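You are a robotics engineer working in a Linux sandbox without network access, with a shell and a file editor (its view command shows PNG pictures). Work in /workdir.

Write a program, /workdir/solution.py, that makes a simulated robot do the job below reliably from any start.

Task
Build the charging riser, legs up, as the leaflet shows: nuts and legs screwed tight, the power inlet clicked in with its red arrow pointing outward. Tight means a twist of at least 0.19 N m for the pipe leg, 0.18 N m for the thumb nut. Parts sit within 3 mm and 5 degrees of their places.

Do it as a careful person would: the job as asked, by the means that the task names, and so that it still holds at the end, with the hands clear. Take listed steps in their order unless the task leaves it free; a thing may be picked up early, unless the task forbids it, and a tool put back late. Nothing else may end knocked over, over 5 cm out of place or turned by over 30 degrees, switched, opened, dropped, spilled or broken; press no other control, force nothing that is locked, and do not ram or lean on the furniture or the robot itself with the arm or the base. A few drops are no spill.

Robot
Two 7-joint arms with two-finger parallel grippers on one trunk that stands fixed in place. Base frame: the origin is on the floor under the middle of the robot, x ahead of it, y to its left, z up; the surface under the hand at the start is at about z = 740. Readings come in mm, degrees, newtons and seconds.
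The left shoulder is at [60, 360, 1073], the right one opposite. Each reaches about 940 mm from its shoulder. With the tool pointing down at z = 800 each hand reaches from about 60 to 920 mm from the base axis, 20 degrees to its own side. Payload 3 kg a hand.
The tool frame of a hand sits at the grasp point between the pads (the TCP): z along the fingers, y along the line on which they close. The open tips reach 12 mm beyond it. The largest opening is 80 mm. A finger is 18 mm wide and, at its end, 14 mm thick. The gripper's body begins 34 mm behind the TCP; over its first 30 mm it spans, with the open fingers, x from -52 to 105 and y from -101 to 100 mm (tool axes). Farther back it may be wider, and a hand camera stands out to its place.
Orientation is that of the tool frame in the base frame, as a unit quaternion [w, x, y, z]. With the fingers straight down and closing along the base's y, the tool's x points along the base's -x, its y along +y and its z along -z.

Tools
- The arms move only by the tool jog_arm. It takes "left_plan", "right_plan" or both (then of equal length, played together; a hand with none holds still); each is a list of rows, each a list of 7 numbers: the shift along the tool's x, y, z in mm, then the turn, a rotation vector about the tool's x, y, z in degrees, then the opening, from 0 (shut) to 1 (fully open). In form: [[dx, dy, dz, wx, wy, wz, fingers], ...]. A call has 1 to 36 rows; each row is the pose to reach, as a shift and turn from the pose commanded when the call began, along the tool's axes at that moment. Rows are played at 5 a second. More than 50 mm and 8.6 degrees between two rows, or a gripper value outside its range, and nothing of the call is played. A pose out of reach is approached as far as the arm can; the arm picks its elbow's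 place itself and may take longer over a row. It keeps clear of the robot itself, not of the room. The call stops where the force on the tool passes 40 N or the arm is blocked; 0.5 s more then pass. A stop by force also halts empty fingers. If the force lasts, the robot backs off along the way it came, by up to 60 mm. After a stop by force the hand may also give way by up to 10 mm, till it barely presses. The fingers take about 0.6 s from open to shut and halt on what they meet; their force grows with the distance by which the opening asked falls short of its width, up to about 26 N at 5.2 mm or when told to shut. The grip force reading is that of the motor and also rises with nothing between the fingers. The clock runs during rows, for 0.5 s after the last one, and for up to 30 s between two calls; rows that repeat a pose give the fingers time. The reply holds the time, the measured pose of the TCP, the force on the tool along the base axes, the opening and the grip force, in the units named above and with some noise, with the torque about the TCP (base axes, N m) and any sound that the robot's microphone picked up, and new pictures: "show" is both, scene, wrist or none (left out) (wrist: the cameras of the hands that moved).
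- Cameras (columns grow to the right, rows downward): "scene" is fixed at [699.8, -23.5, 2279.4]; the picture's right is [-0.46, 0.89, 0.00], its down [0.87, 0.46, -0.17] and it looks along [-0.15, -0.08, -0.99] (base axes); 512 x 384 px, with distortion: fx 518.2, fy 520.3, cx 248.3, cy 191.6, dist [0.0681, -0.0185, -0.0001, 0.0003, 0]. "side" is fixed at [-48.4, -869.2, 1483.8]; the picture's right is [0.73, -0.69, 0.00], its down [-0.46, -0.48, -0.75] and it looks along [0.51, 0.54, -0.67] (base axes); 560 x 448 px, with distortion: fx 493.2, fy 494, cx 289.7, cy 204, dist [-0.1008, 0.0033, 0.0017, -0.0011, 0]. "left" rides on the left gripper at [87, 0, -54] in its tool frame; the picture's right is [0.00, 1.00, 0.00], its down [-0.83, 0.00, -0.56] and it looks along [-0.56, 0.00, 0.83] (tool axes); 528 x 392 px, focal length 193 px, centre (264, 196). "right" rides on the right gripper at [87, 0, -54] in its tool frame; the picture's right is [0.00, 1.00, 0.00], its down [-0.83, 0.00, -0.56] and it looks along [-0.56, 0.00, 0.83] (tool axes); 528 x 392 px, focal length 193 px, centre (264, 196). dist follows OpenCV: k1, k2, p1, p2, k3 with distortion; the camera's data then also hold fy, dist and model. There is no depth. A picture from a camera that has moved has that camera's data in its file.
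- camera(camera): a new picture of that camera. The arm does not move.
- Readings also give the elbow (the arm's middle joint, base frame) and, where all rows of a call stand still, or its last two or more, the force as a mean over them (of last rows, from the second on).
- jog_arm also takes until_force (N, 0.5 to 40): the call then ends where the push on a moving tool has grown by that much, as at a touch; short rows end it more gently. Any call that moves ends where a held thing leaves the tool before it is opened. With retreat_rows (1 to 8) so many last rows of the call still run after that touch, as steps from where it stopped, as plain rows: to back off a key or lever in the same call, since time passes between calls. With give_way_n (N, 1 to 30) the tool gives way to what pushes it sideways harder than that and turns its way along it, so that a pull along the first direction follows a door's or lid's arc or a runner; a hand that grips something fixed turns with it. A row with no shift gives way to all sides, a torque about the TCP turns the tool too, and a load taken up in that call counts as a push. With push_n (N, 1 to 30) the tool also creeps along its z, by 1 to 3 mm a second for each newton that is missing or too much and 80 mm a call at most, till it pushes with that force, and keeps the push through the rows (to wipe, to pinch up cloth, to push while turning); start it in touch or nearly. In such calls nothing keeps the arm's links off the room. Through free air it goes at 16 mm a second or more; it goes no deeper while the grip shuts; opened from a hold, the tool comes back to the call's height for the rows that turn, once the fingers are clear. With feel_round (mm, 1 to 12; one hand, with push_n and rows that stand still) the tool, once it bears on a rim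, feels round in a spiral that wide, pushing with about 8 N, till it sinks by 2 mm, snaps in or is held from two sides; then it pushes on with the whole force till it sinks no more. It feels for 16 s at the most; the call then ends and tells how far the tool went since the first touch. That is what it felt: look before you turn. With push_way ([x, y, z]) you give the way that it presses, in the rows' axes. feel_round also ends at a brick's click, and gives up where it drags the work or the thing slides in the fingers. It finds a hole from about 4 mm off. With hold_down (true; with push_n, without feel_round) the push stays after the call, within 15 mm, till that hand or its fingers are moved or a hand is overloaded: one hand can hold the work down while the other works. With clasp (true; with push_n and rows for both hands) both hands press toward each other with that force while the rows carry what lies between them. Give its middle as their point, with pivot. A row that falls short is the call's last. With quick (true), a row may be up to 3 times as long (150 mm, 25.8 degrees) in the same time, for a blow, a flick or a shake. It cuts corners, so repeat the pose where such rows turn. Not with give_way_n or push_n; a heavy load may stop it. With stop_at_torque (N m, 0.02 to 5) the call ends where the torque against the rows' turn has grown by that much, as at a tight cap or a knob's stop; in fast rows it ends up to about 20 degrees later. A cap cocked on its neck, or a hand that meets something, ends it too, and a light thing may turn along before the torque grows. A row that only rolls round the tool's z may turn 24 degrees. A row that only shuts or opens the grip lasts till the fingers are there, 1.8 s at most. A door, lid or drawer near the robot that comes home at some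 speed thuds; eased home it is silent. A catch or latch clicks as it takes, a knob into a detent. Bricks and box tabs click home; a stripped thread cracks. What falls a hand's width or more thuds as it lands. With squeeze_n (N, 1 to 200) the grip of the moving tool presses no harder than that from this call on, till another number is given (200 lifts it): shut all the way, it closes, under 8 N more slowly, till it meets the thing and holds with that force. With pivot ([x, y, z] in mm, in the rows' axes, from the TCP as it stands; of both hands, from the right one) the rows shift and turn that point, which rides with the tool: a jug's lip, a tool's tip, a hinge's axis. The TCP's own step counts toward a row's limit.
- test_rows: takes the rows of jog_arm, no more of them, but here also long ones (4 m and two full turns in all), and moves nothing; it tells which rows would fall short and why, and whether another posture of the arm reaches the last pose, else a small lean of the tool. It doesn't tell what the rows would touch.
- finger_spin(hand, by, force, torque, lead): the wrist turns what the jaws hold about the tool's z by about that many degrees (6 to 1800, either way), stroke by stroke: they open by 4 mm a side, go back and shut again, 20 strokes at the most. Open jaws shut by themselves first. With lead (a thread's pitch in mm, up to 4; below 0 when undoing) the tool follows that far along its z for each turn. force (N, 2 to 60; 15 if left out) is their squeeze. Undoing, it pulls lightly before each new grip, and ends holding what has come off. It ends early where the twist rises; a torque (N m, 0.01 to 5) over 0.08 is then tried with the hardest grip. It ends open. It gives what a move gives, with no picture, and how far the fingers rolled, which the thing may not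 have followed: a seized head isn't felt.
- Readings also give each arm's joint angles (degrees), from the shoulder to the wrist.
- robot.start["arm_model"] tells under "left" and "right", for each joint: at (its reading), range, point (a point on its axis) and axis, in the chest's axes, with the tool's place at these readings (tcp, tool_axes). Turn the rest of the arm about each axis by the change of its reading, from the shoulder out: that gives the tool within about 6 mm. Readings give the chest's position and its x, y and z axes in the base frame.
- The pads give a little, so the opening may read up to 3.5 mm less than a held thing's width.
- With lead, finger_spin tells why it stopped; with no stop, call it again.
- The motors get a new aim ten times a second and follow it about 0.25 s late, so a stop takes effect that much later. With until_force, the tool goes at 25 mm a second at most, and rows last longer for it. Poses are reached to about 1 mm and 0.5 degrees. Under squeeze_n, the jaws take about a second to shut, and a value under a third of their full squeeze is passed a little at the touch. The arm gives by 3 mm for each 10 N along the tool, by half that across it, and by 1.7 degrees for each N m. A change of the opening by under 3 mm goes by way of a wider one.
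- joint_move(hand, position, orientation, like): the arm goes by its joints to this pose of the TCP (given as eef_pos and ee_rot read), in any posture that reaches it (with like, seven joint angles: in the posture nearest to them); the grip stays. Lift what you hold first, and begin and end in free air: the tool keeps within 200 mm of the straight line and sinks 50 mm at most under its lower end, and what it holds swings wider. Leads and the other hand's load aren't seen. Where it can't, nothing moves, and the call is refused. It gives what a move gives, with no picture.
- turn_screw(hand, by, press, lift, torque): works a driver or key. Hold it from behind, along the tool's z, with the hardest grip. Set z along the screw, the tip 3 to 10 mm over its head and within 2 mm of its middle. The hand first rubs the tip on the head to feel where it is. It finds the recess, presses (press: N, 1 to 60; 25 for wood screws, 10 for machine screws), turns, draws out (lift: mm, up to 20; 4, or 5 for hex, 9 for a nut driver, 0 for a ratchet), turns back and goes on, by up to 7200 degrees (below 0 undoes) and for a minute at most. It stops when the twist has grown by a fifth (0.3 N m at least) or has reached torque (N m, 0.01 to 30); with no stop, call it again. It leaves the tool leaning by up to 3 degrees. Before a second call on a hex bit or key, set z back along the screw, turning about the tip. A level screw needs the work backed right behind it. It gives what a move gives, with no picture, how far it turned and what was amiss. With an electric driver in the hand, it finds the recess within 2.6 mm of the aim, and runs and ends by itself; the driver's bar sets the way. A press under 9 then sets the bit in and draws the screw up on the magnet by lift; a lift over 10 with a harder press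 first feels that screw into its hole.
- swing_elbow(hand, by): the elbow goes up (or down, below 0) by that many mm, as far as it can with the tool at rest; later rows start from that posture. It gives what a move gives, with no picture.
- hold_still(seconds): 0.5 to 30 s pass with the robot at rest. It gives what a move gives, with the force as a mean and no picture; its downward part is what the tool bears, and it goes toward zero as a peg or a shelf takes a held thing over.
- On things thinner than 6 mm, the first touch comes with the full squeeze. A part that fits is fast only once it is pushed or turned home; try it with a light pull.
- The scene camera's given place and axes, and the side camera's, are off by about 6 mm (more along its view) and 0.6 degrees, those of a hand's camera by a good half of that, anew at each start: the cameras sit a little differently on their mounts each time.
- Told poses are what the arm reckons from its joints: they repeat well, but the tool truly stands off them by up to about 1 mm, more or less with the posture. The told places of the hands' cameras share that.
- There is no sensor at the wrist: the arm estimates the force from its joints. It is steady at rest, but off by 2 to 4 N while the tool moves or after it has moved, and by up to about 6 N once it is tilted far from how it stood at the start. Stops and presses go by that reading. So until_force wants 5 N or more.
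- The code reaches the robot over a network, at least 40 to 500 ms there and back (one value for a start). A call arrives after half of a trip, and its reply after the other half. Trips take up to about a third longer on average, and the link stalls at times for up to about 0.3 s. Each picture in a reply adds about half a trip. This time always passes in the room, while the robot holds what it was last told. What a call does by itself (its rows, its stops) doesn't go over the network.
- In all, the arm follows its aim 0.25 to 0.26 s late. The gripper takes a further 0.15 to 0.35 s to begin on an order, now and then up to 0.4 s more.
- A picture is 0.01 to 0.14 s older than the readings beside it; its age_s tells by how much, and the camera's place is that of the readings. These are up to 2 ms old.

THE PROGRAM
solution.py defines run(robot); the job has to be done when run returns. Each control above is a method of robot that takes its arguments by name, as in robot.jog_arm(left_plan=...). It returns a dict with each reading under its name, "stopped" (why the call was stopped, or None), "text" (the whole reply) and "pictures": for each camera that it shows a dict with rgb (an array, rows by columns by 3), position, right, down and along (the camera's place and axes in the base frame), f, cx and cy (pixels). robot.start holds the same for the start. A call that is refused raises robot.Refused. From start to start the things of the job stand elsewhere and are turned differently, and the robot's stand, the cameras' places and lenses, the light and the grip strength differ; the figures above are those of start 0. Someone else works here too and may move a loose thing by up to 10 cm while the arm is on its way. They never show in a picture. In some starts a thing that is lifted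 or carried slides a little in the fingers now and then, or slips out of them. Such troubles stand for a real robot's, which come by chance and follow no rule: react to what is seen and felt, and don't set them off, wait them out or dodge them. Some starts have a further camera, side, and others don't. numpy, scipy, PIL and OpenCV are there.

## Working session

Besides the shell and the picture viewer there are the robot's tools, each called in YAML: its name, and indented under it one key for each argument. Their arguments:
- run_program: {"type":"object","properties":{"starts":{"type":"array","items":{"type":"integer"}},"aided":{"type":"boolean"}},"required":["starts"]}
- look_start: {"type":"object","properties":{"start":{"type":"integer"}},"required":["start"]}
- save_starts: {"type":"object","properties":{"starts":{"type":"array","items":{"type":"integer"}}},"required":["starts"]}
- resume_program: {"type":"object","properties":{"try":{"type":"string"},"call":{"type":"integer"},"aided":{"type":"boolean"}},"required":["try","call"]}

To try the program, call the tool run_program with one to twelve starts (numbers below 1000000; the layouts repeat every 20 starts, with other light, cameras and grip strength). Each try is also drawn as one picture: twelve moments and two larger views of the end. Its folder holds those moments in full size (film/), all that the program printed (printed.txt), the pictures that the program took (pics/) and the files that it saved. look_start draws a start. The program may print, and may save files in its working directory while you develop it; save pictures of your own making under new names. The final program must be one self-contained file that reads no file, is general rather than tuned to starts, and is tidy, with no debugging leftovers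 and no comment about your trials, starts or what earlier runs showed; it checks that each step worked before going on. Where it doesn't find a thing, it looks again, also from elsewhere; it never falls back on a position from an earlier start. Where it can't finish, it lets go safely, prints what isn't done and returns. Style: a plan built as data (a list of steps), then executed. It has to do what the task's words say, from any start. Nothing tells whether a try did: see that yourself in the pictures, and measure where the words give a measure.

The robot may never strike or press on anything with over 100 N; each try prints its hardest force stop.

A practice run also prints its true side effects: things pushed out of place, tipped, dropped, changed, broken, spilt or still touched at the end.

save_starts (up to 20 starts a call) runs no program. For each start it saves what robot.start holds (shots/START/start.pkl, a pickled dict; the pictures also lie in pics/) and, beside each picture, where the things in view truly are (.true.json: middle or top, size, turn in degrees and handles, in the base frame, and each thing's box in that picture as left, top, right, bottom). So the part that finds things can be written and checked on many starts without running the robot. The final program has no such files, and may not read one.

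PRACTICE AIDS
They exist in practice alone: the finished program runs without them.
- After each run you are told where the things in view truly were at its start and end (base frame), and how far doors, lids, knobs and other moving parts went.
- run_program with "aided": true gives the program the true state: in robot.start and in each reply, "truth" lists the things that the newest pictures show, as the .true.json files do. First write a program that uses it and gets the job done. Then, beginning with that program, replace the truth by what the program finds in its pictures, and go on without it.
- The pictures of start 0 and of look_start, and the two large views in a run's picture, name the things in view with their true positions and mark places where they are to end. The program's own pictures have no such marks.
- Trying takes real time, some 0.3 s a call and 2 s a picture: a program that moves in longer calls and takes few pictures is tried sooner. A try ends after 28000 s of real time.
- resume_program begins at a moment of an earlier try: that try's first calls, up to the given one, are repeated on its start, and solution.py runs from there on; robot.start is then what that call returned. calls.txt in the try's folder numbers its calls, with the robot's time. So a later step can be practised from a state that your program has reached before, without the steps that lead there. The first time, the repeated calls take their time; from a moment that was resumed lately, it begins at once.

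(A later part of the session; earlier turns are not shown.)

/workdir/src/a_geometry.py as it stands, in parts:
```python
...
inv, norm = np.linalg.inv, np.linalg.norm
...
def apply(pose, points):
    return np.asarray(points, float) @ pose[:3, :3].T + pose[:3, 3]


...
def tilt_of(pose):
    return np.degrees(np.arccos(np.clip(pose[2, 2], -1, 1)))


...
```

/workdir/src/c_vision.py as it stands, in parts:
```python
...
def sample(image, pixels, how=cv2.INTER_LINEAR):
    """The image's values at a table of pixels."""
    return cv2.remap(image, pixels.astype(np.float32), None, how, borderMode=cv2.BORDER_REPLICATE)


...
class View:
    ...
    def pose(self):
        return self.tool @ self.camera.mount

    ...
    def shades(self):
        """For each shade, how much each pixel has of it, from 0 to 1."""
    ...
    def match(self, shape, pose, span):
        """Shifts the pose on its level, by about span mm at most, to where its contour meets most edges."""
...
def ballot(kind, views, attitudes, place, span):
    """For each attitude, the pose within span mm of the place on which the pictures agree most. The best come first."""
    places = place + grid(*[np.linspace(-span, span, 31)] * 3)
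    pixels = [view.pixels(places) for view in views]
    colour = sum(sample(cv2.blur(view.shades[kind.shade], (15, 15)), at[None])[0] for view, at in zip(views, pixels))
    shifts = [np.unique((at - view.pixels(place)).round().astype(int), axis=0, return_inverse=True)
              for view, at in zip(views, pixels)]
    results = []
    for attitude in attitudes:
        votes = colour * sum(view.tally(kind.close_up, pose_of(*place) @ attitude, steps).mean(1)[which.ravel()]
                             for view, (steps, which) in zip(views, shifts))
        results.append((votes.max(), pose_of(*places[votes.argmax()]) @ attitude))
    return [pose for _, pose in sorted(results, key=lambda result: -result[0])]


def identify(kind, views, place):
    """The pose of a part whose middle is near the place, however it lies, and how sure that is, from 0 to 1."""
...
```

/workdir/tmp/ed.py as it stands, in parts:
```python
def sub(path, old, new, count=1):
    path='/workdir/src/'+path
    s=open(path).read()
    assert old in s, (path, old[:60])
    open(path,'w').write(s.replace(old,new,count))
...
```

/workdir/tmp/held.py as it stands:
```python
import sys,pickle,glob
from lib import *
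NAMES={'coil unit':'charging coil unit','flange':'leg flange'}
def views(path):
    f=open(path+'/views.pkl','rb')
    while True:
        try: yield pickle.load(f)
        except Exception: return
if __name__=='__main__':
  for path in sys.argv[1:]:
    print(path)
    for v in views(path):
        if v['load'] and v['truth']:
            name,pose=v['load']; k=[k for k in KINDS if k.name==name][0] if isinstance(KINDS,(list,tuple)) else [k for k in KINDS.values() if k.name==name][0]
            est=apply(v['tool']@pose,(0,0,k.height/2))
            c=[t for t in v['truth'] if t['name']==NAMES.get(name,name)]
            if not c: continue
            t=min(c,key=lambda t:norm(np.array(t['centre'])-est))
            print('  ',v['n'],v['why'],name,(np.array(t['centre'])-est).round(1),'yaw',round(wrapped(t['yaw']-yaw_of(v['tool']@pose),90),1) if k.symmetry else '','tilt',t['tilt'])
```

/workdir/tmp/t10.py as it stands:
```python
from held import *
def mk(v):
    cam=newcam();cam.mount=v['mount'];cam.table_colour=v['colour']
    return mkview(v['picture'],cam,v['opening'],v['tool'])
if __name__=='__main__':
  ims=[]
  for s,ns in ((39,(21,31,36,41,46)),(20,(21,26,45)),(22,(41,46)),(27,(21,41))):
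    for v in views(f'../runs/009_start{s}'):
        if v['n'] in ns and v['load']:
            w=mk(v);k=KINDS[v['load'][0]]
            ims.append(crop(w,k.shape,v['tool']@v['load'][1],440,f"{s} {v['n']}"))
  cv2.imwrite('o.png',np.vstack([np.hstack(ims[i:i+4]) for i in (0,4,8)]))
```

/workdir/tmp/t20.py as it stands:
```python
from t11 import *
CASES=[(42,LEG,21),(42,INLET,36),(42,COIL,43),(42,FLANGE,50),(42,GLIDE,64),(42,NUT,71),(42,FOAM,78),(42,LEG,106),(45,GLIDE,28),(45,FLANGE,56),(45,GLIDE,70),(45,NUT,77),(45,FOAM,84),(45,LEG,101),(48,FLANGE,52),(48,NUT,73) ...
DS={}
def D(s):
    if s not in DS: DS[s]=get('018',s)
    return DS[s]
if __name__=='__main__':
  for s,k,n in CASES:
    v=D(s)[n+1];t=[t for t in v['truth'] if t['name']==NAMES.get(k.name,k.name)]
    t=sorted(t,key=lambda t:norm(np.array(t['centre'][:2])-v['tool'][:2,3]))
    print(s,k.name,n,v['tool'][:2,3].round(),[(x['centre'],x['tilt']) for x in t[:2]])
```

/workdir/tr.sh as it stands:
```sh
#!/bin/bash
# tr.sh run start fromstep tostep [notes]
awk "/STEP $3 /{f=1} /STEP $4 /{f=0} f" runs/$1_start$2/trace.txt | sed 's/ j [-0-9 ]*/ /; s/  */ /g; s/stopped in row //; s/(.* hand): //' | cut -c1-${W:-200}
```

```bash
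cd /workdir && cat tmp/pics.py tmp/around.py; cat tmp/ed.py; ls runs/019_start40; cat runs/019_start40/printed.txt | head -30
```

```text
# pics.py run:start:n,n,n ... [zoom] : raw pictures (central crop)
from held import *
import os
Zm=float(os.environ.get('Z',1));ims=[]
for a in sys.argv[1:]:
    run,s,ns=a.split(':');ns=list(map(int,ns.split(',')))
    for v in views(f'../runs/{run}_start{s}'):
        if v['n'] in ns:
            im=v['picture']['rgb'][:,:,::-1];cy=int(os.environ.get('CY',196 if Zm==1 else 130))
            M=np.array([[Zm,0,264-Zm*264],[0,Zm,196-Zm*cy]],float)
            im=cv2.warpAffine(im,M,(528,392),flags=cv2.INTER_CUBIC);cv2.putText(im,f"{s} {v['n']} {v['why']}",(2,14),0,.5,(255,0,255),1);ims.append(im)
while len(ims)%3: ims.append(ims[0]*0)
cv2.imwrite('o.png',np.vstack([np.hstack(ims[i:i+3]) for i in range(0,len(ims),3)]))
# around.py run:start:n:x,y,z[:half] ... crops round a world point
from t10 import *
ims=[];cache={}
for a in sys.argv[1:]:
    run,s,n,p,*h=a.split(':');h=float(h[0]) if h else 35
    D=cache.get((run,s)) or cache.setdefault((run,s),{v['n']:v for v in views(f'../runs/{run}_start{s}')})
    for n in map(int,n.split(',')):
        w=mk(D[n]);P=np.array(eval(p),float);c=w.pixels(P);k=150/(h*w.focus/(inv(w.pose)@np.r_[P,1])[2])
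        im=cv2.warpAffine(w.raw,np.array([[k,0,150-k*c[0]],[0,k,150-k*c[1]]]),(300,300),flags=cv2.INTER_CUBIC)[:,:,::-1].copy()
        cv2.putText(im,f"{s} {n}",(2,14),0,.5,(255,0,255),1);ims.append(im)
while len(ims)%6: ims.append(ims[0]*0)
cv2.imwrite('o.png',np.vstack([np.hstack(ims[i:i+6]) for i in range(0,len(ims),6)]))
def sub(path, old, new, count=1):
    path='/workdir/src/'+path
    s=open(path).read()
    assert old in s, (path, old[:60])
    open(path,'w').write(s.replace(old,new,count))
def between(path, first, last, new):
    path='/workdir/src/'+path
    s=open(path).read()
    i=s.index(first); j=s.index(last,i+1)
    open(path,'w').write(s[:i]+new+s[j:])
G,K,V,A,B,W='a_geometry.py','b_kit.py','c_vision.py','d_arm.py','e_bench.py','f_work.py'
calls.txt
film
film.png
pics
printed.txt
solution.py
trace.txt
views.pkl
Fitting a coil unit: the coil unit does not lie as it did; trying again.
Fitting a coil unit: dropped on purpose; trying again.
Fitting a foam pad: dropped on purpose; trying again.
Fitting a power inlet: dropped on purpose; trying again.
Fitting a cover plate: dropped on purpose; trying again.
Fitting a thumb nut: dropped on purpose; trying again.
Fitting a flange: dropped on purpose; trying again.
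Fitting a flange: dropped on purpose; trying again.
Fitting a flange: the flange does not go into its seat; trying again.
Fitting a flange: the flange does not go into its seat; trying again.
Fitting a flange: the flange does not go into its seat; trying again.
Fitting a flange: the flange does not go into its seat; trying again.
Fitting a flange: the flange does not go into its seat; trying again.
Fitting a flange: the flange does not go into its seat; trying again.
Fitting a flange: the flange does not go into its seat; trying again.
Fitting a flange: the flange does not go into its seat; trying again.
Fitting a flange: the flange does not go into its seat; trying again.
Fitting a flange: the flange does not go into its seat; trying again.
Fitting a flange: the flange does not go into its seat; trying again.
Stopped: a flange could not be fitted. Not fitted: flange, pipe leg, pipe leg, foot glide, foot glide.
```

```bash
cd /workdir && sed -n 580,597p runs/019_start40/trace.txt | cut -c1-200; cd tmp; N=$(sed -n 584,595p ../runs/019_start40/trace.txt | grep view | awk '{print $3}' | paste -sd,); echo $N; python around.py 019:40:$N:489,32,781:60; cat t10.py; cat lib.py; cat held.py; cat t25.py
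```

```text
## DROP (np.str_('over'), 0.29001833274852473) [493.1  32.2 831.7]
395 701.4 r jog n=1 492.8 32.5 831.8 y99.0 t0.1 F 0 -1 0 tw-0.12 o49.0 j 13 31 29 119 -25 36 -40
## TROUBLE dropped on purpose
396 703.0 r jog n=5 491.9 32.4 871.7 y99.0 t0.1 F 0 -2 -1 tw-0.15 o49.0 j 11 26 32 119 -22 40 -42
## examine flange [492.05  32.74 779.88]
397 706.8 r jog n=16 492.0 33.2 872.2 y-137.7 t0.2 F 0 -2 1 tw0.03 o80.0 j -9 37 53 117 -41 47 -153
398 707.8 r jog n=2 492.4 33.1 861.5 y-137.8 t0.3 F 0 -2 2 tw-0.08 o80.0 j -8 38 52 117 -42 46 -152
399 view 104 look_from
400 709.5 r swi by=300 492.0 33.2 862.3 y-137.7 t0.1 F -1 -1 0 tw-0.08 o80.0 j 27 24 15 120 -10 37 -173 right hand out of reach, approached as far as the arm can: row 1
401 712.5 r jog n=12 492.3 33.2 861.8 y132.1 t0.1 F -1 -1 1 tw-0.12 o80.0 j 42 24 0 120 0 36 -90
402 view 105 look_from
403 715.7 r jog n=12 491.7 32.5 861.5 y42.1 t0.0 F 0 -1 0 tw0.06 o80.0 j 58 24 -16 120 11 37 -7
404 view 106 look_from
405 718.7 r jog n=12 492.1 32.6 861.8 y-48.0 t0.1 F -1 -1 1 tw-0.02 o80.0 j 73 28 -31 119 22 39 75
406 view 107 look_from
## identify t3 5.6 0.22; t23 4.1 0.16; t44 3.4 0.13; [487.67  30.08 770.77]
## examined flange [487.37  29.89 771.1 ] tilt 0 score 0.22
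## grasp flange right [372.82 -72.41 760.6    0.    -0.    53.8 ] hold [21.] 0 56 True 4.5
104,105,106,107
from held import *
def mk(v):
    cam=newcam();cam.mount=v['mount'];cam.table_colour=v['colour']
    return mkview(v['picture'],cam,v['opening'],v['tool'])
if __name__=='__main__':
  ims=[]
  for s,ns in ((39,(21,31,36,41,46)),(20,(21,26,45)),(22,(41,46)),(27,(21,41))):
    for v in views(f'../runs/009_start{s}'):
        if v['n'] in ns and v['load']:
            w=mk(v);k=KINDS[v['load'][0]]
            ims.append(crop(w,k.shape,v['tool']@v['load'][1],440,f"{s} {v['n']}"))
  cv2.imwrite('o.png',np.vstack([np.hstack(ims[i:i+4]) for i in (0,4,8)]))
import sys,pickle,glob,json,time
exec(''.join(open('/workdir/src/'+f).read() for f in ('a_geometry.py','b_kit.py','c_vision.py','d_arm.py','e_bench.py','f_work.py')))
VERBOSE=[0]
def note(*a):
    if VERBOSE[0]: print('##',*a)
def trace_call(*a): pass
def log_view(*a): pass
KINDS={k.name:k for k in (COIL,FOAM,INLET,PLATE,NUT,FLANGE,LEG,GLIDE)}
from mont import mont
np.set_printoptions(precision=2,suppress=True,linewidth=200)
CAM=np.eye(4);CAM[:3,:3]=Rotation.from_matrix(np.array([[0,1,0],[-.8272,0,-.5619],[-.5619,0,.8272]]).T).as_matrix();CAM[:3,3]=86.8,0,-53.2
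def newcam():
    c=Camera.__new__(Camera);c.mount=CAM.copy();c.table_colour=np.float32([140,108,85]);return c
def mkview(p,cam,opening,tool=None):
    if tool is None: tool=pose_from(p['position'],[p['right'],p['down'],p['along']])@inv(CAM)
    v=View(p,cam,tool,opening);v.raw=p['rgb'];return v
def startviews(s):
    d=pickle.load(open(f'/workdir/shots/{s}/start.pkl','rb'))
    return [mkview(d['pictures'][k],newcam(),80) for k in ('left','right')]
def crop(v,shape,pose,S=360,text='',reach=1.5):
    P,uv,n=v.contour(shape,pose);sh=v.shows(uv);u=uv[sh] if sh.sum()>3 else uv.clip(0,500)
    c=(u.min(0)+u.max(0))/2;k=S/((u.max(0)-u.min(0)).max()*1.25+14)
    M=np.array([[k,0,S/2-k*c[0]],[0,k,S/2-k*c[1]]])
    im=cv2.warpAffine(v.raw,M,(S,S),flags=cv2.INTER_CUBIC)[:,:,::-1].copy()
    e=v.edges(shape,pose,reach)[1]
    for q in e@M[:,:2].T+M[:,2]: cv2.circle(im,(int(round(q[0])),int(round(q[1]))),1,(0,255,0),-1)
    for q in uv[sh]@M[:,:2].T+M[:,2]: cv2.circle(im,(int(round(q[0])),int(round(q[1]))),1,(0,0,255),-1)
    cv2.putText(im,text,(2,14),0,.5,(255,0,255),1)
    return im
import sys,pickle,glob
from lib import *
NAMES={'coil unit':'charging coil unit','flange':'leg flange'}
def views(path):
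    f=open(path+'/views.pkl','rb')
    while True:
        try: yield pickle.load(f)
        except Exception: return
if __name__=='__main__':
  for path in sys.argv[1:]:
    print(path)
    for v in views(path):
        if v['load'] and v['truth']:
            name,pose=v['load']; k=[k for k in KINDS if k.name==name][0] if isinstance(KINDS,(list,tuple)) else [k for k in KINDS.values() if k.name==name][0]
            est=apply(v['tool']@pose,(0,0,k.height/2))
            c=[t for t in v['truth'] if t['name']==NAMES.get(name,name)]
            if not c: continue
            t=min(c,key=lambda t:norm(np.array(t['centre'])-est))
            print('  ',v['n'],v['why'],name,(np.array(t['centre'])-est).round(1),'yaw',round(wrapped(t['yaw']-yaw_of(v['tool']@pose),90),1) if k.symmetry else '','tilt',t['tilt'])
from t20 import *
C=pickle.load(open('cands.pkl','rb'));ims=[];VERBOSE[0]=1
C[11]=[(0,np.array([697,-125,755.]))]
sel=list(map(int,sys.argv[1:])) or range(len(CASES))
for i in sel:
    (s,k,n),c=CASES[i],C[i]
    ws=[mk(D(s)[m]) for m in (n+1,n+2,n+3)]
    if norm(ws[1].tool-ws[2].tool)<5 or norm((ws[1].tool-ws[2].tool)[:3,3])>100: ws[2]=mk(D(s)[n])
    print(s,k.name,n,end=' ');p,sc=identify(k,ws,c[0][1]+(0,0,6))
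    ims+=[crop(w,k.shape,p,200,f'{s} {n} t{tilt_of(p):.0f}') for w in ws]
while len(ims)%9: ims.append(ims[0]*0)
cv2.imwrite('o.png',np.vstack([np.hstack(ims[i:i+9]) for i in range(0,len(ims),9)]))
```

View /workdir/tmp/o.png

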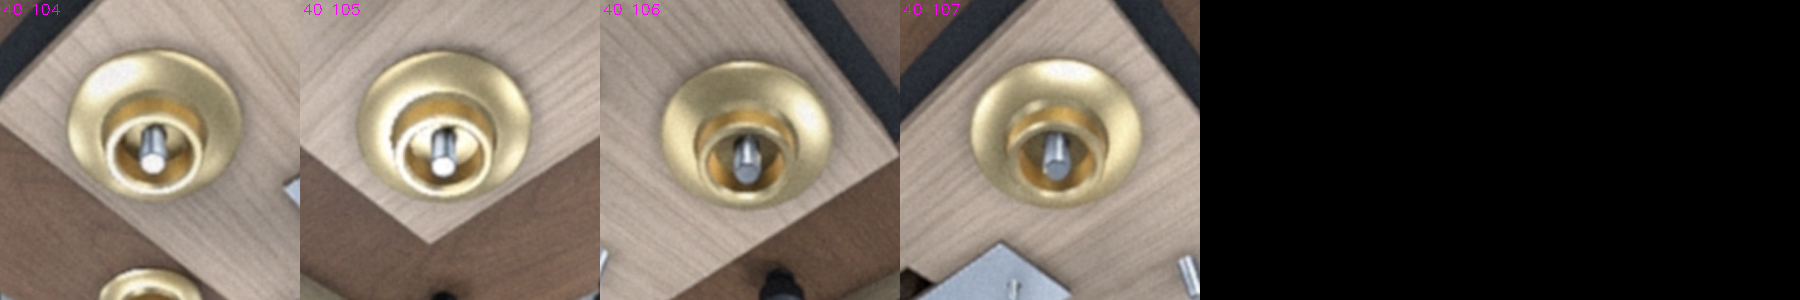

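```bash
cd /workdir && for s in 40 41 43 44 46 47 49 50; do echo "=== $s"; grep "^##" runs/019_start$s/trace.txt | grep -E "STEP|DROP|examined|TROUBLE|DOUBT|set down" | grep -v "on purpose" | sed 's/np.str_//; s/## //; s/  */ /g' | cut -c1-90 | awk '{if($1=="STEP"){printf "\n%s %s %s: ",$2,$3,$4;n=0} else if(n++<9) printf "%s | ",$0}'; echo; done | cut -c1-700
```

```text
=== 40

0 coil unit: TROUBLE the coil unit does not lie as it did | set down [ 620. -588. 739.6 -0. -0. -0. ] tilt 0 lean 24 | DROP (('carry'), 0.7171518636573475) [ 549.2 -279.4 824. ] | examined coil unit [ 380.7 -680.83 776.91] tilt 20 score 0.00 | examined coil unit [ 543.4 -268.81 777.43] tilt 0 score 0.67 | 
1 foam pad: DROP (('over'), 0.45149008040927296) [ 523.4 -165. 799.8] | examined foam pad [ 523.07 -163.87 766.04] tilt 0 score 0.53 | 
2 power inlet: DROP (('carry'), 0.2587691177697213) [ 594.3 -396. 836.1] | examined power inlet [ 610.93 -370.98 753.06] tilt 92 score 0.73 | set down [ 604. -540. 752.31 -43.57 -16. -134.25] tilt 36 lean 36 | examined power inlet [ 599.71 -543.27 752.83] tilt 0 score 0.81 | 
3 cover plate: DROP (('lift'), 0.4801980163576349) [ 510.1 -434.6 791.7] | examined cover plate [ 509.49 -434.82 753.98] tilt 0 score 0.72 | 
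4 thumb nut: DROP (('lift'), 0.48277106548400495) [439.7 394. 784.9] | 
5 flange (52,: DROP (('carry'), 0.5085998289993959) [ 496.1 -421.4 832.6] | 
6 flange (-52,: DROP (('over'), 0.29001833274852473) [493.1 32.2 831.7] | examined flange [487.37 29.89 771.1 ] tilt 0 score 0.22 | TROUBLE the flange does not go into its seat | set down [348. -28. 739.6 -0. -0. -0. ] tilt 0 lean 0 | TROUBLE the flange does not go into its seat | set down [348. -28. 739.6 0. 0. 0. ] tilt 0 lean 0 | TROUBLE the flange does not go into its seat | set down [348. -28. 739.6 0. 0. 0. ] tilt 0 lean 0 | TROUBLE the flange does not go into its seat | 
=== 41

0 coil unit: DROP (('in'), 0.61463208317287) [ 522. -115.4 780.6] | examined coil unit [ 522.29 -114.02 753.87] tilt 0 score 0.49 | 
1 foam pad: DROP (('in'), 0.7989776893419392) [ 521.8 -115.9 785.1] | examined foam pad [ 522.16 -114.31 766.38] tilt 5 score 0.58 | 
2 power inlet: DROP (('in'), 0.4172493762974179) [448.4 -74.1 791.2] | examined power inlet [448.88 -74.01 772.37] tilt 0 score 0.43 | 
3 cover plate: DROP (('carry'), 0.3275410093439627) [ 514.4 -279.9 820. ] | examined cover plate [278.63 61.65 737. ] tilt 5 score 0.04 | examined cover plate [ 517.8 -318.81 753.04] tilt 21 score 0.75 | TROUBLE the fingers did not close on the cover plate | examined cover plate [ 517.62 -318.75 751.94] tilt 21 score 0.70 | TROUBLE the fingers did not close on the cover plate | examined cover plate [ 517.36 -318.52 752.16] tilt 21 score 0.76 | TROUBLE the hand met something beside the cover plate | examined cover plate [ 517.18 -318.49 752.24] tilt 21 score 0.77 | 
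=== 43

0 coil unit: TROUBLE the coil unit does not lie as it did | set down [ 476. -476. 740.92 0. -0. 80. ] tilt 0 lean 24 | DROP (('over'), 0.37486312111079556) [ 522.9 -113.9 804.3] | examined coil unit [ 522.29 -112.13 765.56] tilt 33 score 0.67 | set down [ 476. -476. 740.92 -0. 0. -100. ] tilt 0 lean 0 | 
1 foam pad: DROP (('carry'), 0.7787392202165749) [ 529.8 -198.3 823.2] | set down [ 524. -508. 741.53 0. 0. -20. ] tilt 0 lean 6 | 
2 power inlet: examined power inlet [ 310.03 -530.81 754.4 ] tilt 0 score 0.79 | set down [ 508. -508. 740.92 -0. 0. -120. ] tilt 0 lean 12 | DROP (('carry'), 0.20036088403455798) [ 494.2 -413.8 836.3] | examined power inlet [ 469.66 -506.2 754. ] tilt 180 score 0.90 | set down [ 492. -492. 766.17 -94.91 16.74 -14.91] tilt 96 lean 36 | examined power inlet [ 492.81 -481.95 756.92] tilt 90 score 0.73 | set down [ 492. -492. 745.7 3.62 20.91 158.76] tilt 15 lean 33 | examined power inlet [ 493.64 -486.62 754.35] tilt 0 score 0.82 | 
3 cover plate: DROP (('carry'), 0.44523544649413327) [ 517.3 -244.1 821.6] | examined cover plate [ 516.94 -244.74 788.65] tilt 16 score 0.82 | set down [ 517.42 -245.2 786.26 -3.26 -16.72 -53.72] tilt 16 lean 16 | examined cover plate [ 516.42 -244.69 788.68] tilt 16 score 0.84 | set down [ 516.9 -244.98 786.28 -3.13 -16.72 -53.55] tilt 16 lean 16 | examined cover plate [ 516.87 -244.1 788.25] tilt 17 score 0.85 | TROUBLE the hand met something beside the cover plate | examined cover plate [ 516.72 -244.09 788.65] tilt 16 score 0.84 | set down [ 517.38 -245.16 785.7 -2.87 -16.41 -53.18] tilt 16 lean 16 | 
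=== 44

0 coil unit: DROP (('in'), 0.5816967696779265) [572.6 -63.1 779.6] | examined coil unit [572.68 -62.61 755.21] tilt 0 score 0.48 | 
1 foam pad: DROP (('lift'), 0.28988112955960754) [ 732.3 -390.7 786.6] | 
2 power inlet: DROP (('carry'), 0.6929108825712983) [ 540.7 -146.4 822.9] | examined power inlet [ 539.81 -145.72 786.12] tilt 0 score 0.76 | 
3 cover plate: DROP (('lift'), 0.768755355060455) [ 559.7 -333.3 795. ] | examined cover plate [ 560.09 -333.21 756.34] tilt 0 score 0.84 | TROUBLE the cover plate slipped out of the fingers | examined cover plate [ 559.84 -333.1 756.07] tilt 0 score 0.83 | 
4 thumb nut: DROP (('in'), 0.5120914066924422) [ 566.9 -112.7 805.5] | examined thumb nut [ 566.36 -112.71 790.92] tilt 0 score 0.80 | 
5 flange (52,: DROP (('carry'), 0.5728641980050493) [ 521.7 -208.9 833.6] | 
6 flange (-52,: DROP (('carry'), 0.8149295706512266) [518.4 134.4 833. ] | examined flange [510.27 136.4 805.88] tilt 48 score 0.01 | 
7 pipe leg: DROP (('carry'), 0.5153697519968) [620. 64.1 913.5] | 
8 pipe leg: DROP (('lift'), 0.22584864600398796) [553.3 371.4 892.1] | 
9 foot glide: DROP (('over'), 0.426864132121311) [ 609.7 -197.1 933.9] | examined foot glide [ 610.43 -198.33 884.21] tilt 180 score 0.18 | 
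10 foot glide: DROP (('carry'), 0.6719712052124232) [556. 170.5 934.1] | examined foot glide [540.51 131.74 886.65] tilt 180 score 0.17 | set down [412. 52. 741.69 -0. -0. -40. ] tilt 0 lean 12 | 
=== 46

0 coil unit: DROP (('lift'), 0.5992876916886098) [ 350.5 -286.6 788.3] | set down [ 444. -444. 740.84 -0. 0. 20. ] tilt 0 lean 18 | 
1 foam pad: DROP (('carry'), 0.6113537816988588) [ 475.8 -235.1 821.6] | 
2 power inlet: DROP (('in'), 0.4641762234157383) [447.4 -23.6 792.8] | examined power inlet [448.12 -23.72 772.37] tilt 0 score 0.41 | 
3 cover plate: DROP (('carry'), 0.7846365602452947) [523.6 -89.7 821. ] | examined cover plate [536.33 -56.48 782.26] tilt 14 score 0.21 | examined cover plate [523.07 -88.93 786.67] tilt 14 score 0.85 | set down [ 428. -524. 744.56 0. 0. -100. ] tilt 0 lean 0 | 
4 thumb nut: DROP (('lift'), 0.3075963571556144) [520.8 505.3 786.8] | 
5 flange (52,: DROP (('lift'), 0.5970935265026365) [358.1 -67.6 792. ] | 
6 flange (-52,: DROP (('carry'), 0.37594316026227664) [429.1 145.4 833.2] | 
7 pipe leg: DROP (('carry'), 0.1943124636110376) [578.2 244. 913.7] | TROUBLE the left arm fell short: stopped in row 4 (left hand): the force on the tool passe | examined pipe leg [ 559.88 -195.56 833.49] tilt 0 score 0.66 | 
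8 pipe leg: TROUBLE the pipe leg slipped out of the fingers | TROUBLE the left arm fell short: stopped in row 1 (left hand): the held thing left the too | DROP (('carry'), 0.7370310848757626) [475.9 189.6 913.1] | examined pipe leg [484.9 123.28 817.87] tilt 22 score 0.06 | examined pipe leg [505.23 369.13 817.61] tilt 0 score 0.79 | TROUBLE the left arm fell short: stopped in row 5 (left hand): the force on the tool passe | examined pipe leg [490.13 133.84 833.27] tilt 0 score 0.62 | 
9 foot glide: DROP (('over'), 0.5031494582977493) [ 560. -192.5 934.7] | examined foot glide [ 554.78 -194.65 900.58] tilt 35 score 0.67 | set down [348. 36. 740.84 0. -0. 40. ] tilt 0 lean 0 | 
10 foot glide: TROUBLE the foot glide does not lie as it did | DROP (('carry'), 0.3355563924679721) [407.5 227.1 936.2] | TROUBLE the foot glide slipped out of the fingers | TROUBLE the left arm fell short: stopped in row 2 (left hand): the held thing left the too | examined foot glide [457.57 217.81 762.86] tilt 37 score 0.06 | examined foot glide [ 350.7 -285.71 751.05] tilt 22 score 0.34 | examined foot glide [588.31 411.32 754.76] tilt 180 score 0.74 | set down [572. 452. 769.61 -63.21 109.48 -75.26] tilt 111 lean 33 | examined foot glide [570.89 453.48 754.64] tilt 70 score 0.69 | 
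=== 47

0 coil unit: DROP (('over'), 0.6797626735239294) [ 522.4 -164. 805.4] | examined coil unit [ 522.5 -164.17 762.01] tilt 21 score 0.53 | TROUBLE the coil unit does not lie as it did | examined coil unit [ 522.71 -164.29 762.1 ] tilt 21 score 0.52 | set down [364. 68. 740.95 0. -0. -80. ] tilt 0 lean 0 | 
1 foam pad: DROP (('over'), 0.8400936171180525) [ 524.1 -164.3 802. ] | examined foam pad [ 523.38 -164.4 766.55] tilt 4 score 0.56 | 
2 power inlet: DROP (('lift'), 0.4662963641415776) [ 565.5 -565.7 799.4] | examined power inlet [ 541.13 -596.72 765.43] tilt 45 score 0.05 | examined power inlet [ 533.99 -611.1 754.52] tilt 0 score 0.83 | 
3 cover plate: DROP (('over'), 0.22054888723598257) [ 526.2 -131.4 814.6] | examined cover plate [ 526.26 -132.03 773.83] tilt 0 score 0.65 | 
4 thumb nut: DROP (('over'), 0.8214458457620533) [ 516.8 -213.3 818.2] | examined thumb nut [ 518.03 -213.44 790.34] tilt 0 score 0.84 | 
5 flange (52,: DROP (('carry'), 0.40396938776254443) [ 447.6 -143.2 832.4] | 
6 flange (-52,: DROP (('carry'), 0.7713939064217206) [454.2 -10.1 830.8] | examined flange [466.45 3.96 775.81] tilt 45 score 0.11 | set down [ 412. -556. 740.95 0. -0. -60. ] tilt 0 lean 18 | TROUBLE the flange does not go into its seat | set down [348. -44. 740.95 0. 0. 80. ] tilt 0 lean 0 | TROUBLE the flange does not go into its seat | set down [ 492. -556. 740.95 0. 0. 0. ] tilt 0 lean 0 | 
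7 pipe leg: DROP (('carry'), 0.7176565259867594) [ 544.6 -143.6 912.3] | 
8 pipe leg: DROP (('over'), 0.29604331368543024) [491.3 32.6 913.5] | examined pipe leg [491.05 32.99 837.14] tilt 0 score 0.70 | 
9 foot glide: DROP (('in'), 0.40630778981357263) [ 561.2 -295.7 915.8] | examined foot glide [ 560.42 -296.07 890.84] tilt 0 score 0.78 | 
10 foot glide: DROP (('in'), 0.8378673176266171) [491.4 34.2 923. ] | examined foot glide [491.54 33.67 894.86] tilt 0 score 0.84 | DOUBT felt False | examined foot glide [491.13 33.87 894.94] tilt 0 score 0.84 | 
=== 49

0 coil unit: set down [ 444. -444. 740.18 0. 0. 60. ] tilt 0 lean 12 | DROP (('carry'), 0.5628142150652765) [ 489.2 -200. 824.5] | set down [ 444. -428. 740.43 0. 0. 0. ] tilt 0 lean 24 | 
1 foam pad: DROP (('carry'), 0.4275538248141397) [ 555.7 -234.4 821.7] | 
2 power inlet: set down [ 620. -396. 740.18 -0. -0. -140. ] tilt 0 lean 6 | DROP (('carry'), 0.45295419261910774) [ 538.6 -195.5 827.4] | examined power inlet [ 524.96 -236.05 756.95] tilt 95 score 0.69 | TROUBLE the hand met something beside the power inlet | examined power inlet [ 523.92 -236.68 755.92] tilt 96 score 0.63 | TROUBLE the hand met something beside the power inlet | examined power inlet [ 524.86 -236.17 756.97] tilt 95 score 0.69 | TROUBLE the hand met something beside the power inlet | examined power inlet [ 524.01 -236.32 756.2 ] tilt 94 score 0.64 | 
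=== 50

0 coil unit: DROP (('carry'), 0.5934252290868937) [ 586.5 -177.5 826.3] | 
1 foam pad: DROP (('over'), 0.8297861667098704) [622.8 -15. 801. ] | examined foam pad [623.28 -14.67 769.7 ] tilt 0 score 0.69 | 
2 power inlet: DROP (('carry'), 0.16633368446412403) [ 731.2 -262.6 870.5] | examined power inlet [ 732.42 -290.38 752.44] tilt 89 score 0.63 | set down [ 604. -380. 749.91 -7.36 20.12 39.54] tilt 21 lean 57 | examined power inlet [ 601.06 -382.39 754.6 ] tilt 0 score 0.80 | 
3 cover plate: TROUBLE the cover plate slipped out of the fingers | examined cover plate [ 609.15 -284.7 756.13] tilt 0 score 0.72 | DROP (('carry'), 0.20060643500483194) [ 612.5 -215.2 822.6] | examined cover plate [ 617.67 -227.87 764.52] tilt 33 score 0.68 | set down [ 617.57 -226.43 763.19 22.23 29.52 -86.45] tilt 33 lean 34 | examined cover plate [ 618.6 -227.83 764.94] tilt 33 score 0.70 | TROUBLE the cover plate slipped out of the fingers | examined cover plate [ 616.88 -230.47 766.12] tilt 32 score 0.50 | set down [ 616.99 -229.93 764.01 20.64 28.76 -83.06] tilt 32 lean 32 | 
```

```bash
cd /workdir/tmp; lastv(){ awk -v pat="$2" -v k=${3:-1} '/ view /{a[++n]=$3} $0~pat{c++; if(c==k){print a[n-3]","a[n-2]","a[n-1]; exit}}' ../runs/019_start$1/trace.txt; }; 
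A=$(lastv 41 "examined cover plate" 3); B=$(lastv 43 "examined cover plate" 1); C=$(lastv 49 "examined power inlet" 1); D=$(lastv 50 "examined cover plate" 2); E=$(lastv 47 "examined flange" 1); F=$(lastv 44 "examined foot glide" 1); G=$(lastv 47 "examined pipe leg" 1); H=$(lastv 44 "examined flange" 1)
python around.py 019:41:$A:517,-318,752:130 019:43:$B:517,-244,788:130 019:49:$C:524,-236,757:70 019:50:$D:617,-228,764:130 019:47:$E:460,20,780:100 019:44:$F:610,-198,884:60 019:47:$G:470,33,790:80 019:44:$H:520,136,790:100;  W=170 ../tr.sh 2>/dev/null; cd ..; W=170 ./tr.sh 019 41 3 4 | grep -A14 "## grasp" | sed -n 17,48p
```

```text
## grasp cover plate right [ 517.24 -323.68 765.72 21.23 -1.22 -6.52] hold [16.] 0 72.00000000000003 False 217.7
244 460.4 r swi by=300 517.1 -318.8 903.5 y-84.7 t0.2 F 3 0 1 tw-0.12 o79.6 right hand out of reach, approached as far as the arm can: row 1
245 463.3 r jog n=11 517.4 -322.9 904.1 y-6.4 t21.1 F 2 -1 1 tw-0.03 o71.6 
246 464.4 r jog n=2 517.3 -323.7 875.9 y-6.5 t21.1 F 2 -2 0 tw0.09 o71.6 
247 view 59 look_at
## look cover plate 110 [ 0.22 1.08 -0.09 0.05 0. 0.14] 0.85
248 466.4 r swi by=300 517.3 -323.7 876.0 y-6.5 t21.1 F 3 -2 -2 tw0.06 o71.6 right hand out of reach, approached as far as the arm can: row 1
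249 467.6 r jog n=2 515.9 -323.4 876.0 y-6.5 t21.1 F 5 -2 -1 tw-0.02 o71.6 
250 468.9 r jog n=3 515.8 -323.0 810.4 y-6.5 t21.1 F 2 1 1 tw-0.05 o71.6 
251 view 60 look_at
## look cover plate 45 [ 0.16 2.12 -0.06 -0.02 -0. -0.06] 0.64
## height [-0.16 -0.64 -0.49 0.02 0. 0.04] 0.8
252 470.2 r jog n=1 513.4 -331.7 788.9 y-6.5 t21.2 F 2 -2 1 tw0.03 o71.6 
253 473.1 r jog n=10 until=8 514.0 -323.8 769.0 y-6.5 t21.1 F 3 -3 0 tw-0.06 o71.6 10 TOUCH; 
254 474.2 r jog n=2 514.3 -324.2 769.4 y-6.5 t21.1 F 3 -3 0 tw-0.07 o71.6 
--
## grasp cover plate right [ 517.09 -323.66 766.06 21.43 -1.08 -6.55] hold [16.] 0 72.00000000000003 False 254.9
265 509.1 r jog n=11 517.3 -323.6 901.7 y-6.5 t21.7 F 2 1 -2 tw-0.05 o72.0 
266 510.2 r jog n=2 516.9 -323.6 875.9 y-6.6 t21.7 F 4 -1 0 tw-0.05 o72.0 
267 view 65 look_at
## look cover plate 110 [ 0.26 1.29 -0.11 0.03 0. 0.08] 0.84
268 512.4 r jog n=2 516.0 -323.7 876.1 y-6.5 t21.7 F 4 -1 0 tw-0.11 o72.0 
269 513.7 r jog n=3 515.7 -323.5 810.2 y-6.4 t21.5 F 3 -1 1 tw-0.32 o72.0 
270 view 66 look_at
## look cover plate 45 [-0.23 2.01 0.08 0.05 0. 0.12] 0.51
## height [-0.05 -0.77 -0.77 -0.04 -0. -0.09] 0.81
271 515.0 r jog n=1 512.3 -331.8 789.4 y-6.4 t21.5 F 3 0 0 tw-0.16 o72.0 
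272 518.0 r jog n=10 until=8 514.1 -324.3 768.8 y-6.4 t21.4 F 2 0 1 tw-0.02 o72.0 10 TOUCH; 
273 519.1 r jog n=2 513.8 -324.3 770.0 y-6.4 t21.5 F 2 -1 0 tw-0.09 o72.0 
274 520.6 r jog n=1 513.4 -324.2 769.6 y-6.4 t21.3 F 3 -2 0 tw0.01 o0.0 
## TROUBLE the fingers did not close on the cover plate
--
```

View /workdir/tmp/o.png

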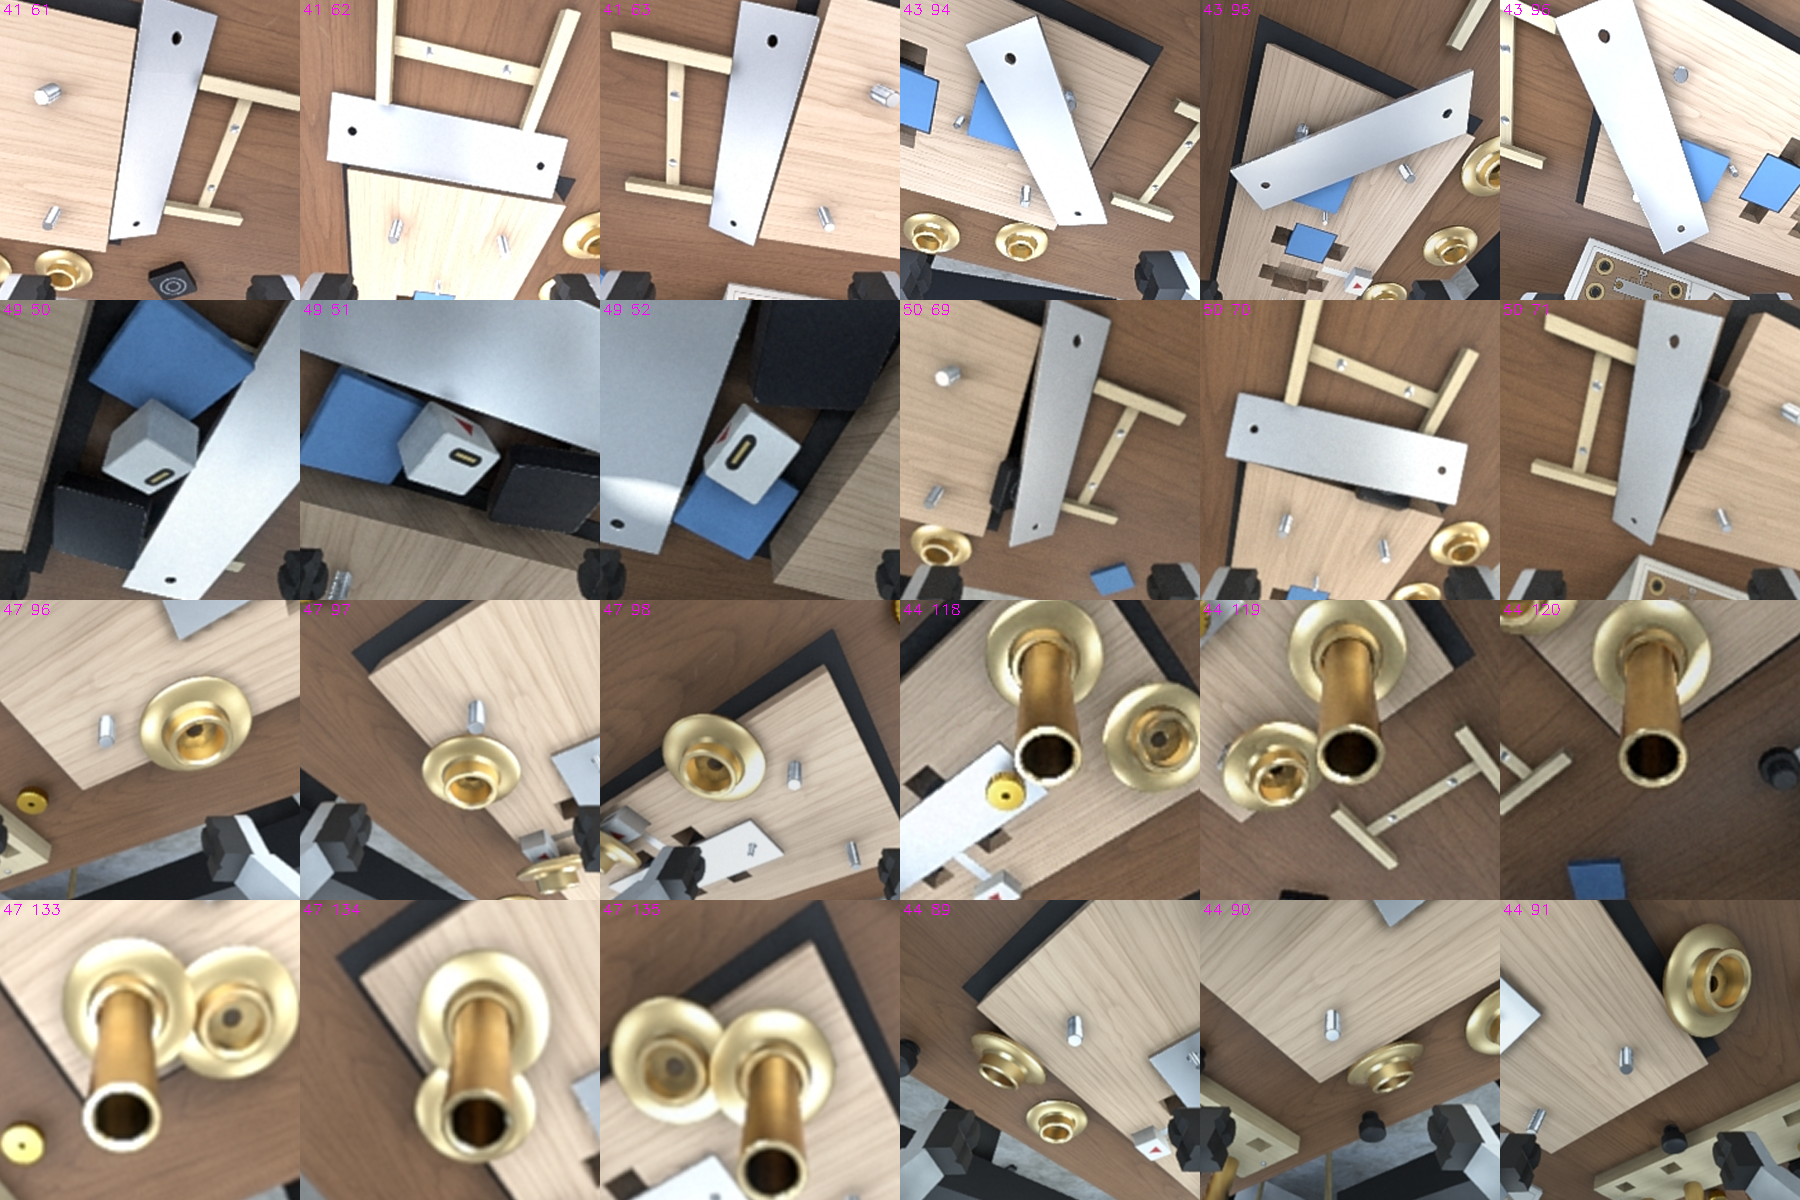

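```bash
cd /workdir; W=190 ./tr.sh 019 46 7 8 | grep -B22 -A2 "TROUBLE the left arm" | head -30; echo; W=190 ./tr.sh 019 46 8 9 | grep -B9 -A1 "TROUBLE the left arm" | head -30
```

```text
## stroke 143 143 False [ 0.04 -0.31]
387 690.9 l jog n=1 561.2 -195.5 882.0 y126.1 t0.5 F 1 -1 1 tw-0.10 o33.9 
388 694.0 l jog n=12 561.2 -195.6 881.9 y26.3 t0.3 F 1 -1 1 tw-0.03 o33.9 
389 697.6 l jog n=13 stop_=0.235696394278776 560.9 -195.2 881.2 y133.8 t0.1 F 0 0 0 tw-0.08 o26.4 
## stroke 253 395 False [-0.16 0.09]
390 698.8 l jog n=1 560.9 -195.2 881.2 y133.8 t0.1 F 1 0 0 tw-0.09 o33.6 
391 701.7 l jog n=11 560.8 -195.9 881.1 y27.1 t0.3 F 0 0 1 tw0.02 o33.6 
392 705.1 l jog n=13 stop_=0.23031192687298 561.2 -195.4 880.0 y133.1 t0.2 F 0 -1 0 tw-0.12 o26.1 
## stroke 254 649 False [ 0.14 -0.11]
393 706.3 l jog n=1 561.3 -195.4 880.1 y133.2 t0.1 F 0 -1 0 tw-0.06 o34.2 
394 709.2 l jog n=11 560.6 -195.5 879.5 y26.5 t0.3 F 0 0 0 tw0.10 o34.2 
395 712.6 l jog n=13 stop_=0.1769058735858391 560.6 -194.9 878.7 y133.2 t0.1 F 0 1 0 tw-0.06 o26.7 
## stroke 253 903 False [-0.46 0.39]
396 713.8 l jog n=1 560.6 -194.9 878.7 y133.3 t0.1 F 0 1 0 tw0.12 o33.6 
397 716.7 l jog n=11 561.0 -195.2 879.1 y26.5 t0.2 F 0 -1 -1 tw-0.16 o33.6 
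398 720.3 l jog n=13 stop_=0.2426401632749612 561.0 -195.7 877.9 y-174.3 t0.1 F 2 -2 0 tw-0.37 o26.1 13 the torque grew by the amount asked; 
## stroke 201 1103 True [-0.06 -0.41]
399 721.5 l jog n=1 560.9 -195.8 877.9 y-173.3 t0.1 F 1 -1 0 tw-0.14 o34.2 
400 724.2 l jog n=9 561.0 -195.4 877.8 y29.8 t0.2 F 0 -1 -1 tw0.00 o34.2 
401 725.9 l jog n=13 stop_=0.24547996040352144 560.5 -196.0 877.9 y28.4 t0.2 F 0 1 -1 tw-0.17 o26.1 3 the torque grew by the amount asked; 
## stroke 1 1113 True [-0.56 -0.71]
402 727.2 l jog n=6 560.0 -195.4 877.9 y21.6 t0.2 F 2 -2 -1 tw0.09 o26.7 4 the force on the tool passed its limit at 40 N (the readings are from after the stop); 
## TROUBLE the left arm fell short: 4 the force on the tool passed its limit at 40 N (the readings are from after the stop); the commanded pose is now the measured one
403 728.2 l jog n=1 560.1 -195.4 877.9 y21.6 t0.2 F 0 0 -1 tw-0.12 o34.5 
404 729.8 l jog n=5 560.1 -195.5 917.3 y21.6 t0.2 F 1 0 0 tw-0.21 o34.5 

## height [ 0.14 -0.2 -0.27 0. 0. 0. ] 0.91
438 791.5 l jog n=1 505.1 370.7 886.9 y-51.0 t0.1 F 0 -1 1 tw0.03 o44.7 
439 794.3 l jog n=11 until=8 505.1 370.2 862.1 y-51.0 t0.1 F 0 0 0 tw0.06 o44.7 
440 795.7 l jog n=1 505.0 370.1 862.1 y-51.4 t0.1 F 1 0 0 tw-0.17 o25.8 
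441 view 109 pick_up
## gripped [-0.95 -0.18 0.27 -0.1 0.05 0. ] 0.78
442 797.1 l jog n=3 505.2 371.0 892.3 y-51.4 t0.1 F 0 0 -1 tw-0.18 o0.0 
## TROUBLE the pipe leg slipped out of the fingers
443 798.0 l jog n=5 504.9 371.0 892.8 y-51.4 t0.1 F -1 0 0 tw0.03 o0.0 1 the held thing left the tool; 
## TROUBLE the left arm fell short: 1 the held thing left the tool; the commanded pose is now the measured one
444 799.6 l jog n=5 504.8 370.7 932.3 y-51.4 t0.1 F 0 0 0 tw-0.18 o0.0 
--
500 916.3 l jog n=1 490.8 133.5 877.0 y154.5 t0.2 F 0 1 1 tw-0.11 o34.5 
501 919.4 l jog n=12 491.0 133.2 877.1 y60.1 t0.1 F 0 0 0 tw-0.26 o34.5 
502 922.6 l jog n=14 stop_=0.15404243828233488 490.4 133.2 876.4 y-107.7 t0.1 F -2 0 0 tw-0.32 o26.4 11 the torque grew by the amount asked; 
## stroke 168 1101 True [-0.64 0.14]
503 923.8 l jog n=1 490.4 133.2 876.4 y-107.2 t0.1 F -1 0 0 tw-0.21 o34.5 
504 926.0 l jog n=8 490.6 133.4 876.6 y62.3 t0.2 F -1 -1 0 tw-0.13 o34.5 
505 927.7 l jog n=14 stop_=0.14987157665181466 490.8 134.0 876.5 y61.2 t0.2 F 0 0 -1 tw-0.09 o26.1 4 the torque grew by the amount asked; 
## stroke 1 1111 True [-0.24 0.94]
506 929.3 l jog n=6 490.2 133.9 876.4 y49.2 t0.4 F 1 -1 -1 tw-0.20 o26.4 5 the force on the tool passed its limit at 40 N (the readings are from after the stop); 
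## TROUBLE the left arm fell short: 5 the force on the tool passed its limit at 40 N (the readings are from after the stop); the commanded pose is now the measured one
507 930.5 l jog n=1 490.2 133.9 876.3 y49.2 t0.4 F 1 0 0 tw-0.10 o34.5 
```

```bash
cd /workdir; for s in 40 44 46 47; do echo == $s; awk '/STEP/{printf "\n%s %s:", $3,$4} /## stroke/{printf " %s%s", $3, ($5=="True"?"*":""); p=1; next} p&&/jog n=6 /{for(i=1;i<=NF;i++) if($i=="F"){printf " [F %s %s %s %s]",$(i+1),$(i+2),$(i+3),$(i+4)}} {p=0}' runs/019_start$s/trace.txt | grep -E "thumb|pipe"; done; cat runs/019_start46/printed.txt | tail -3
```

```text
== 40
4 thumb: 140 248* 0* 269 249 248 249 248 248 250 60* 22* [F 2 0 1 tw0.17]
== 44
4 thumb: 143 236 238 238 238 237 238 237 238 141* 28* [F 0 -1 1 tw-0.03]
7 pipe: 160 258 258 258 162* 9* [F 2 -1 1 tw0.05]
8 pipe: 151 259 259 259 167* 8* [F 1 0 0 tw0.42]
== 46
4 thumb: 153 243 243 243 243 243 243 244 242 102* 3* [F 1 -2 0 tw0.08]
7 pipe: 143 253 254 253 201* 1* [F 2 -2 -1 tw0.09] 5* 3* 2* 1* [F -3 0 2 tw0.40]
8 pipe: 136 266 265 266 168* 1* [F 1 -1 -1 tw-0.20] 1* 2* 5* 4* [F -3 0 0 tw0.47]
== 47
4 thumb: 258 249 249 249 248 248 249 248 215* 8* [F 0 1 -1 tw0.17]
7 pipe: 138 262 262 262 176* 1* [F -2 -3 1 tw0.18]
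8 pipe: 131* 28* 3* 13* [F 4 0 1 tw0.21]
Fitting a foot glide: the foot glide slipped out of the fingers; trying again.
Fitting a foot glide: the left arm fell short: stopped in row 2 (left hand): the held thing left the tool; the commanded pose is now the measured one; trying again.
The riser is built.
```

```bash
cd /workdir/tmp; cat > t28.py <<'E'
# all examine cases of runs: identify against truth
from t10 import *
import re
from multiprocessing import Pool
def cases(run):
    out=[];cur=None
    for l in open(f'../runs/{run}/trace.txt'):
        m=re.match(r'## examine ([a-z ]+) \[(.*)\]',l)
        if m: cur=[m[1],np.array(m[2].split(),float),[]]
        elif cur and ' view ' in l: cur[2].append(int(l.split()[2]))
        elif cur and l.startswith('## identify'):
            if not any(c[0]==cur[0] and norm(c[1]-cur[1])<6 for c in out): out.append(cur+[l[12:].strip()])
            cur=None
    return out
def work(run):
    C=cases(run);need={n for c in C for n in c[2]};D={v['n']:v for v in views(f'../runs/{run}') if v['n'] in need};out=[]
    for name,place,ns,old in C:
        k=KINDS[name];p,sc=identify(k,[mk(D[n]) for n in ns],place);mid=apply(p,k.middle)
        T=[t for n in ns for t in (D[n]['truth'] or []) if t['name']==NAMES.get(name,name)]
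        t=min(T,key=lambda t:norm(np.array(t['centre'])-place)) if T else None
        o=old.split(';')[0].split()
        flag=abs(float(o[2])-sc)>0.08 or (sc>0.3 and abs(float(o[0][1:])-tilt_of(p))>6) or (t and norm(np.array(t['centre'])-place)<25 and (norm(np.array(t['centre'])-mid)>3 or sc<0.42))
        if flag: out.append(f"{run} {name} {ns[0]} old {' '.join(o)} new t{tilt_of(p):.0f} {sc:.2f} "+(f"truth d_place {norm(np.array(t['centre'])-place):.0f} err {norm(np.array(t['centre'])-mid):.1f} t{t['tilt']}" if t else ''))
    return '\n'.join(out+[f'{run}: {len(C)} cases'])
if __name__=='__main__':
    with Pool(2) as P:
        for o in P.imap(work,[p.split('/')[-1] for a in sys.argv[1:] for p in sorted(glob.glob(f'../runs/{a}*'))]): print(o,flush=True)
E
python - <<'E'
from ed import *
sub(V,'''    colour = sum(sample(cv2.blur(view.shades[kind.shade], (15, 15)), at[None])[0] for view, at in zip(views, pixels))
''','''    window = [int(views[0].focus * kind.radius / norm(place - views[0].pose[:3, 3]))] * 2
    colour = sum(sample(cv2.blur(view.shades[kind.shade], window), at[None])[0] for view, at in zip(views, pixels))
''')
E
time OMP_NUM_THREADS=1 python t28.py 019
```

```text
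019_start40 flange 104 old t3 5.6 0.22 new t1 0.56 truth d_place 2 err 1.3 t0
019_start40: 7 cases
019_start41: 5 cases
019_start43: 7 cases
019_start44: 7 cases
019_start46: 12 cases
019_start47: 10 cases
019_start49: 1 cases
019_start50 foam pad 30 old t0 13.8 0.69 new t0 0.69 truth d_place 3 err 4.0 t0
019_start50: 8 cases
real	8m29.631s
user	14m35.046s
sys	0m4.921s
```

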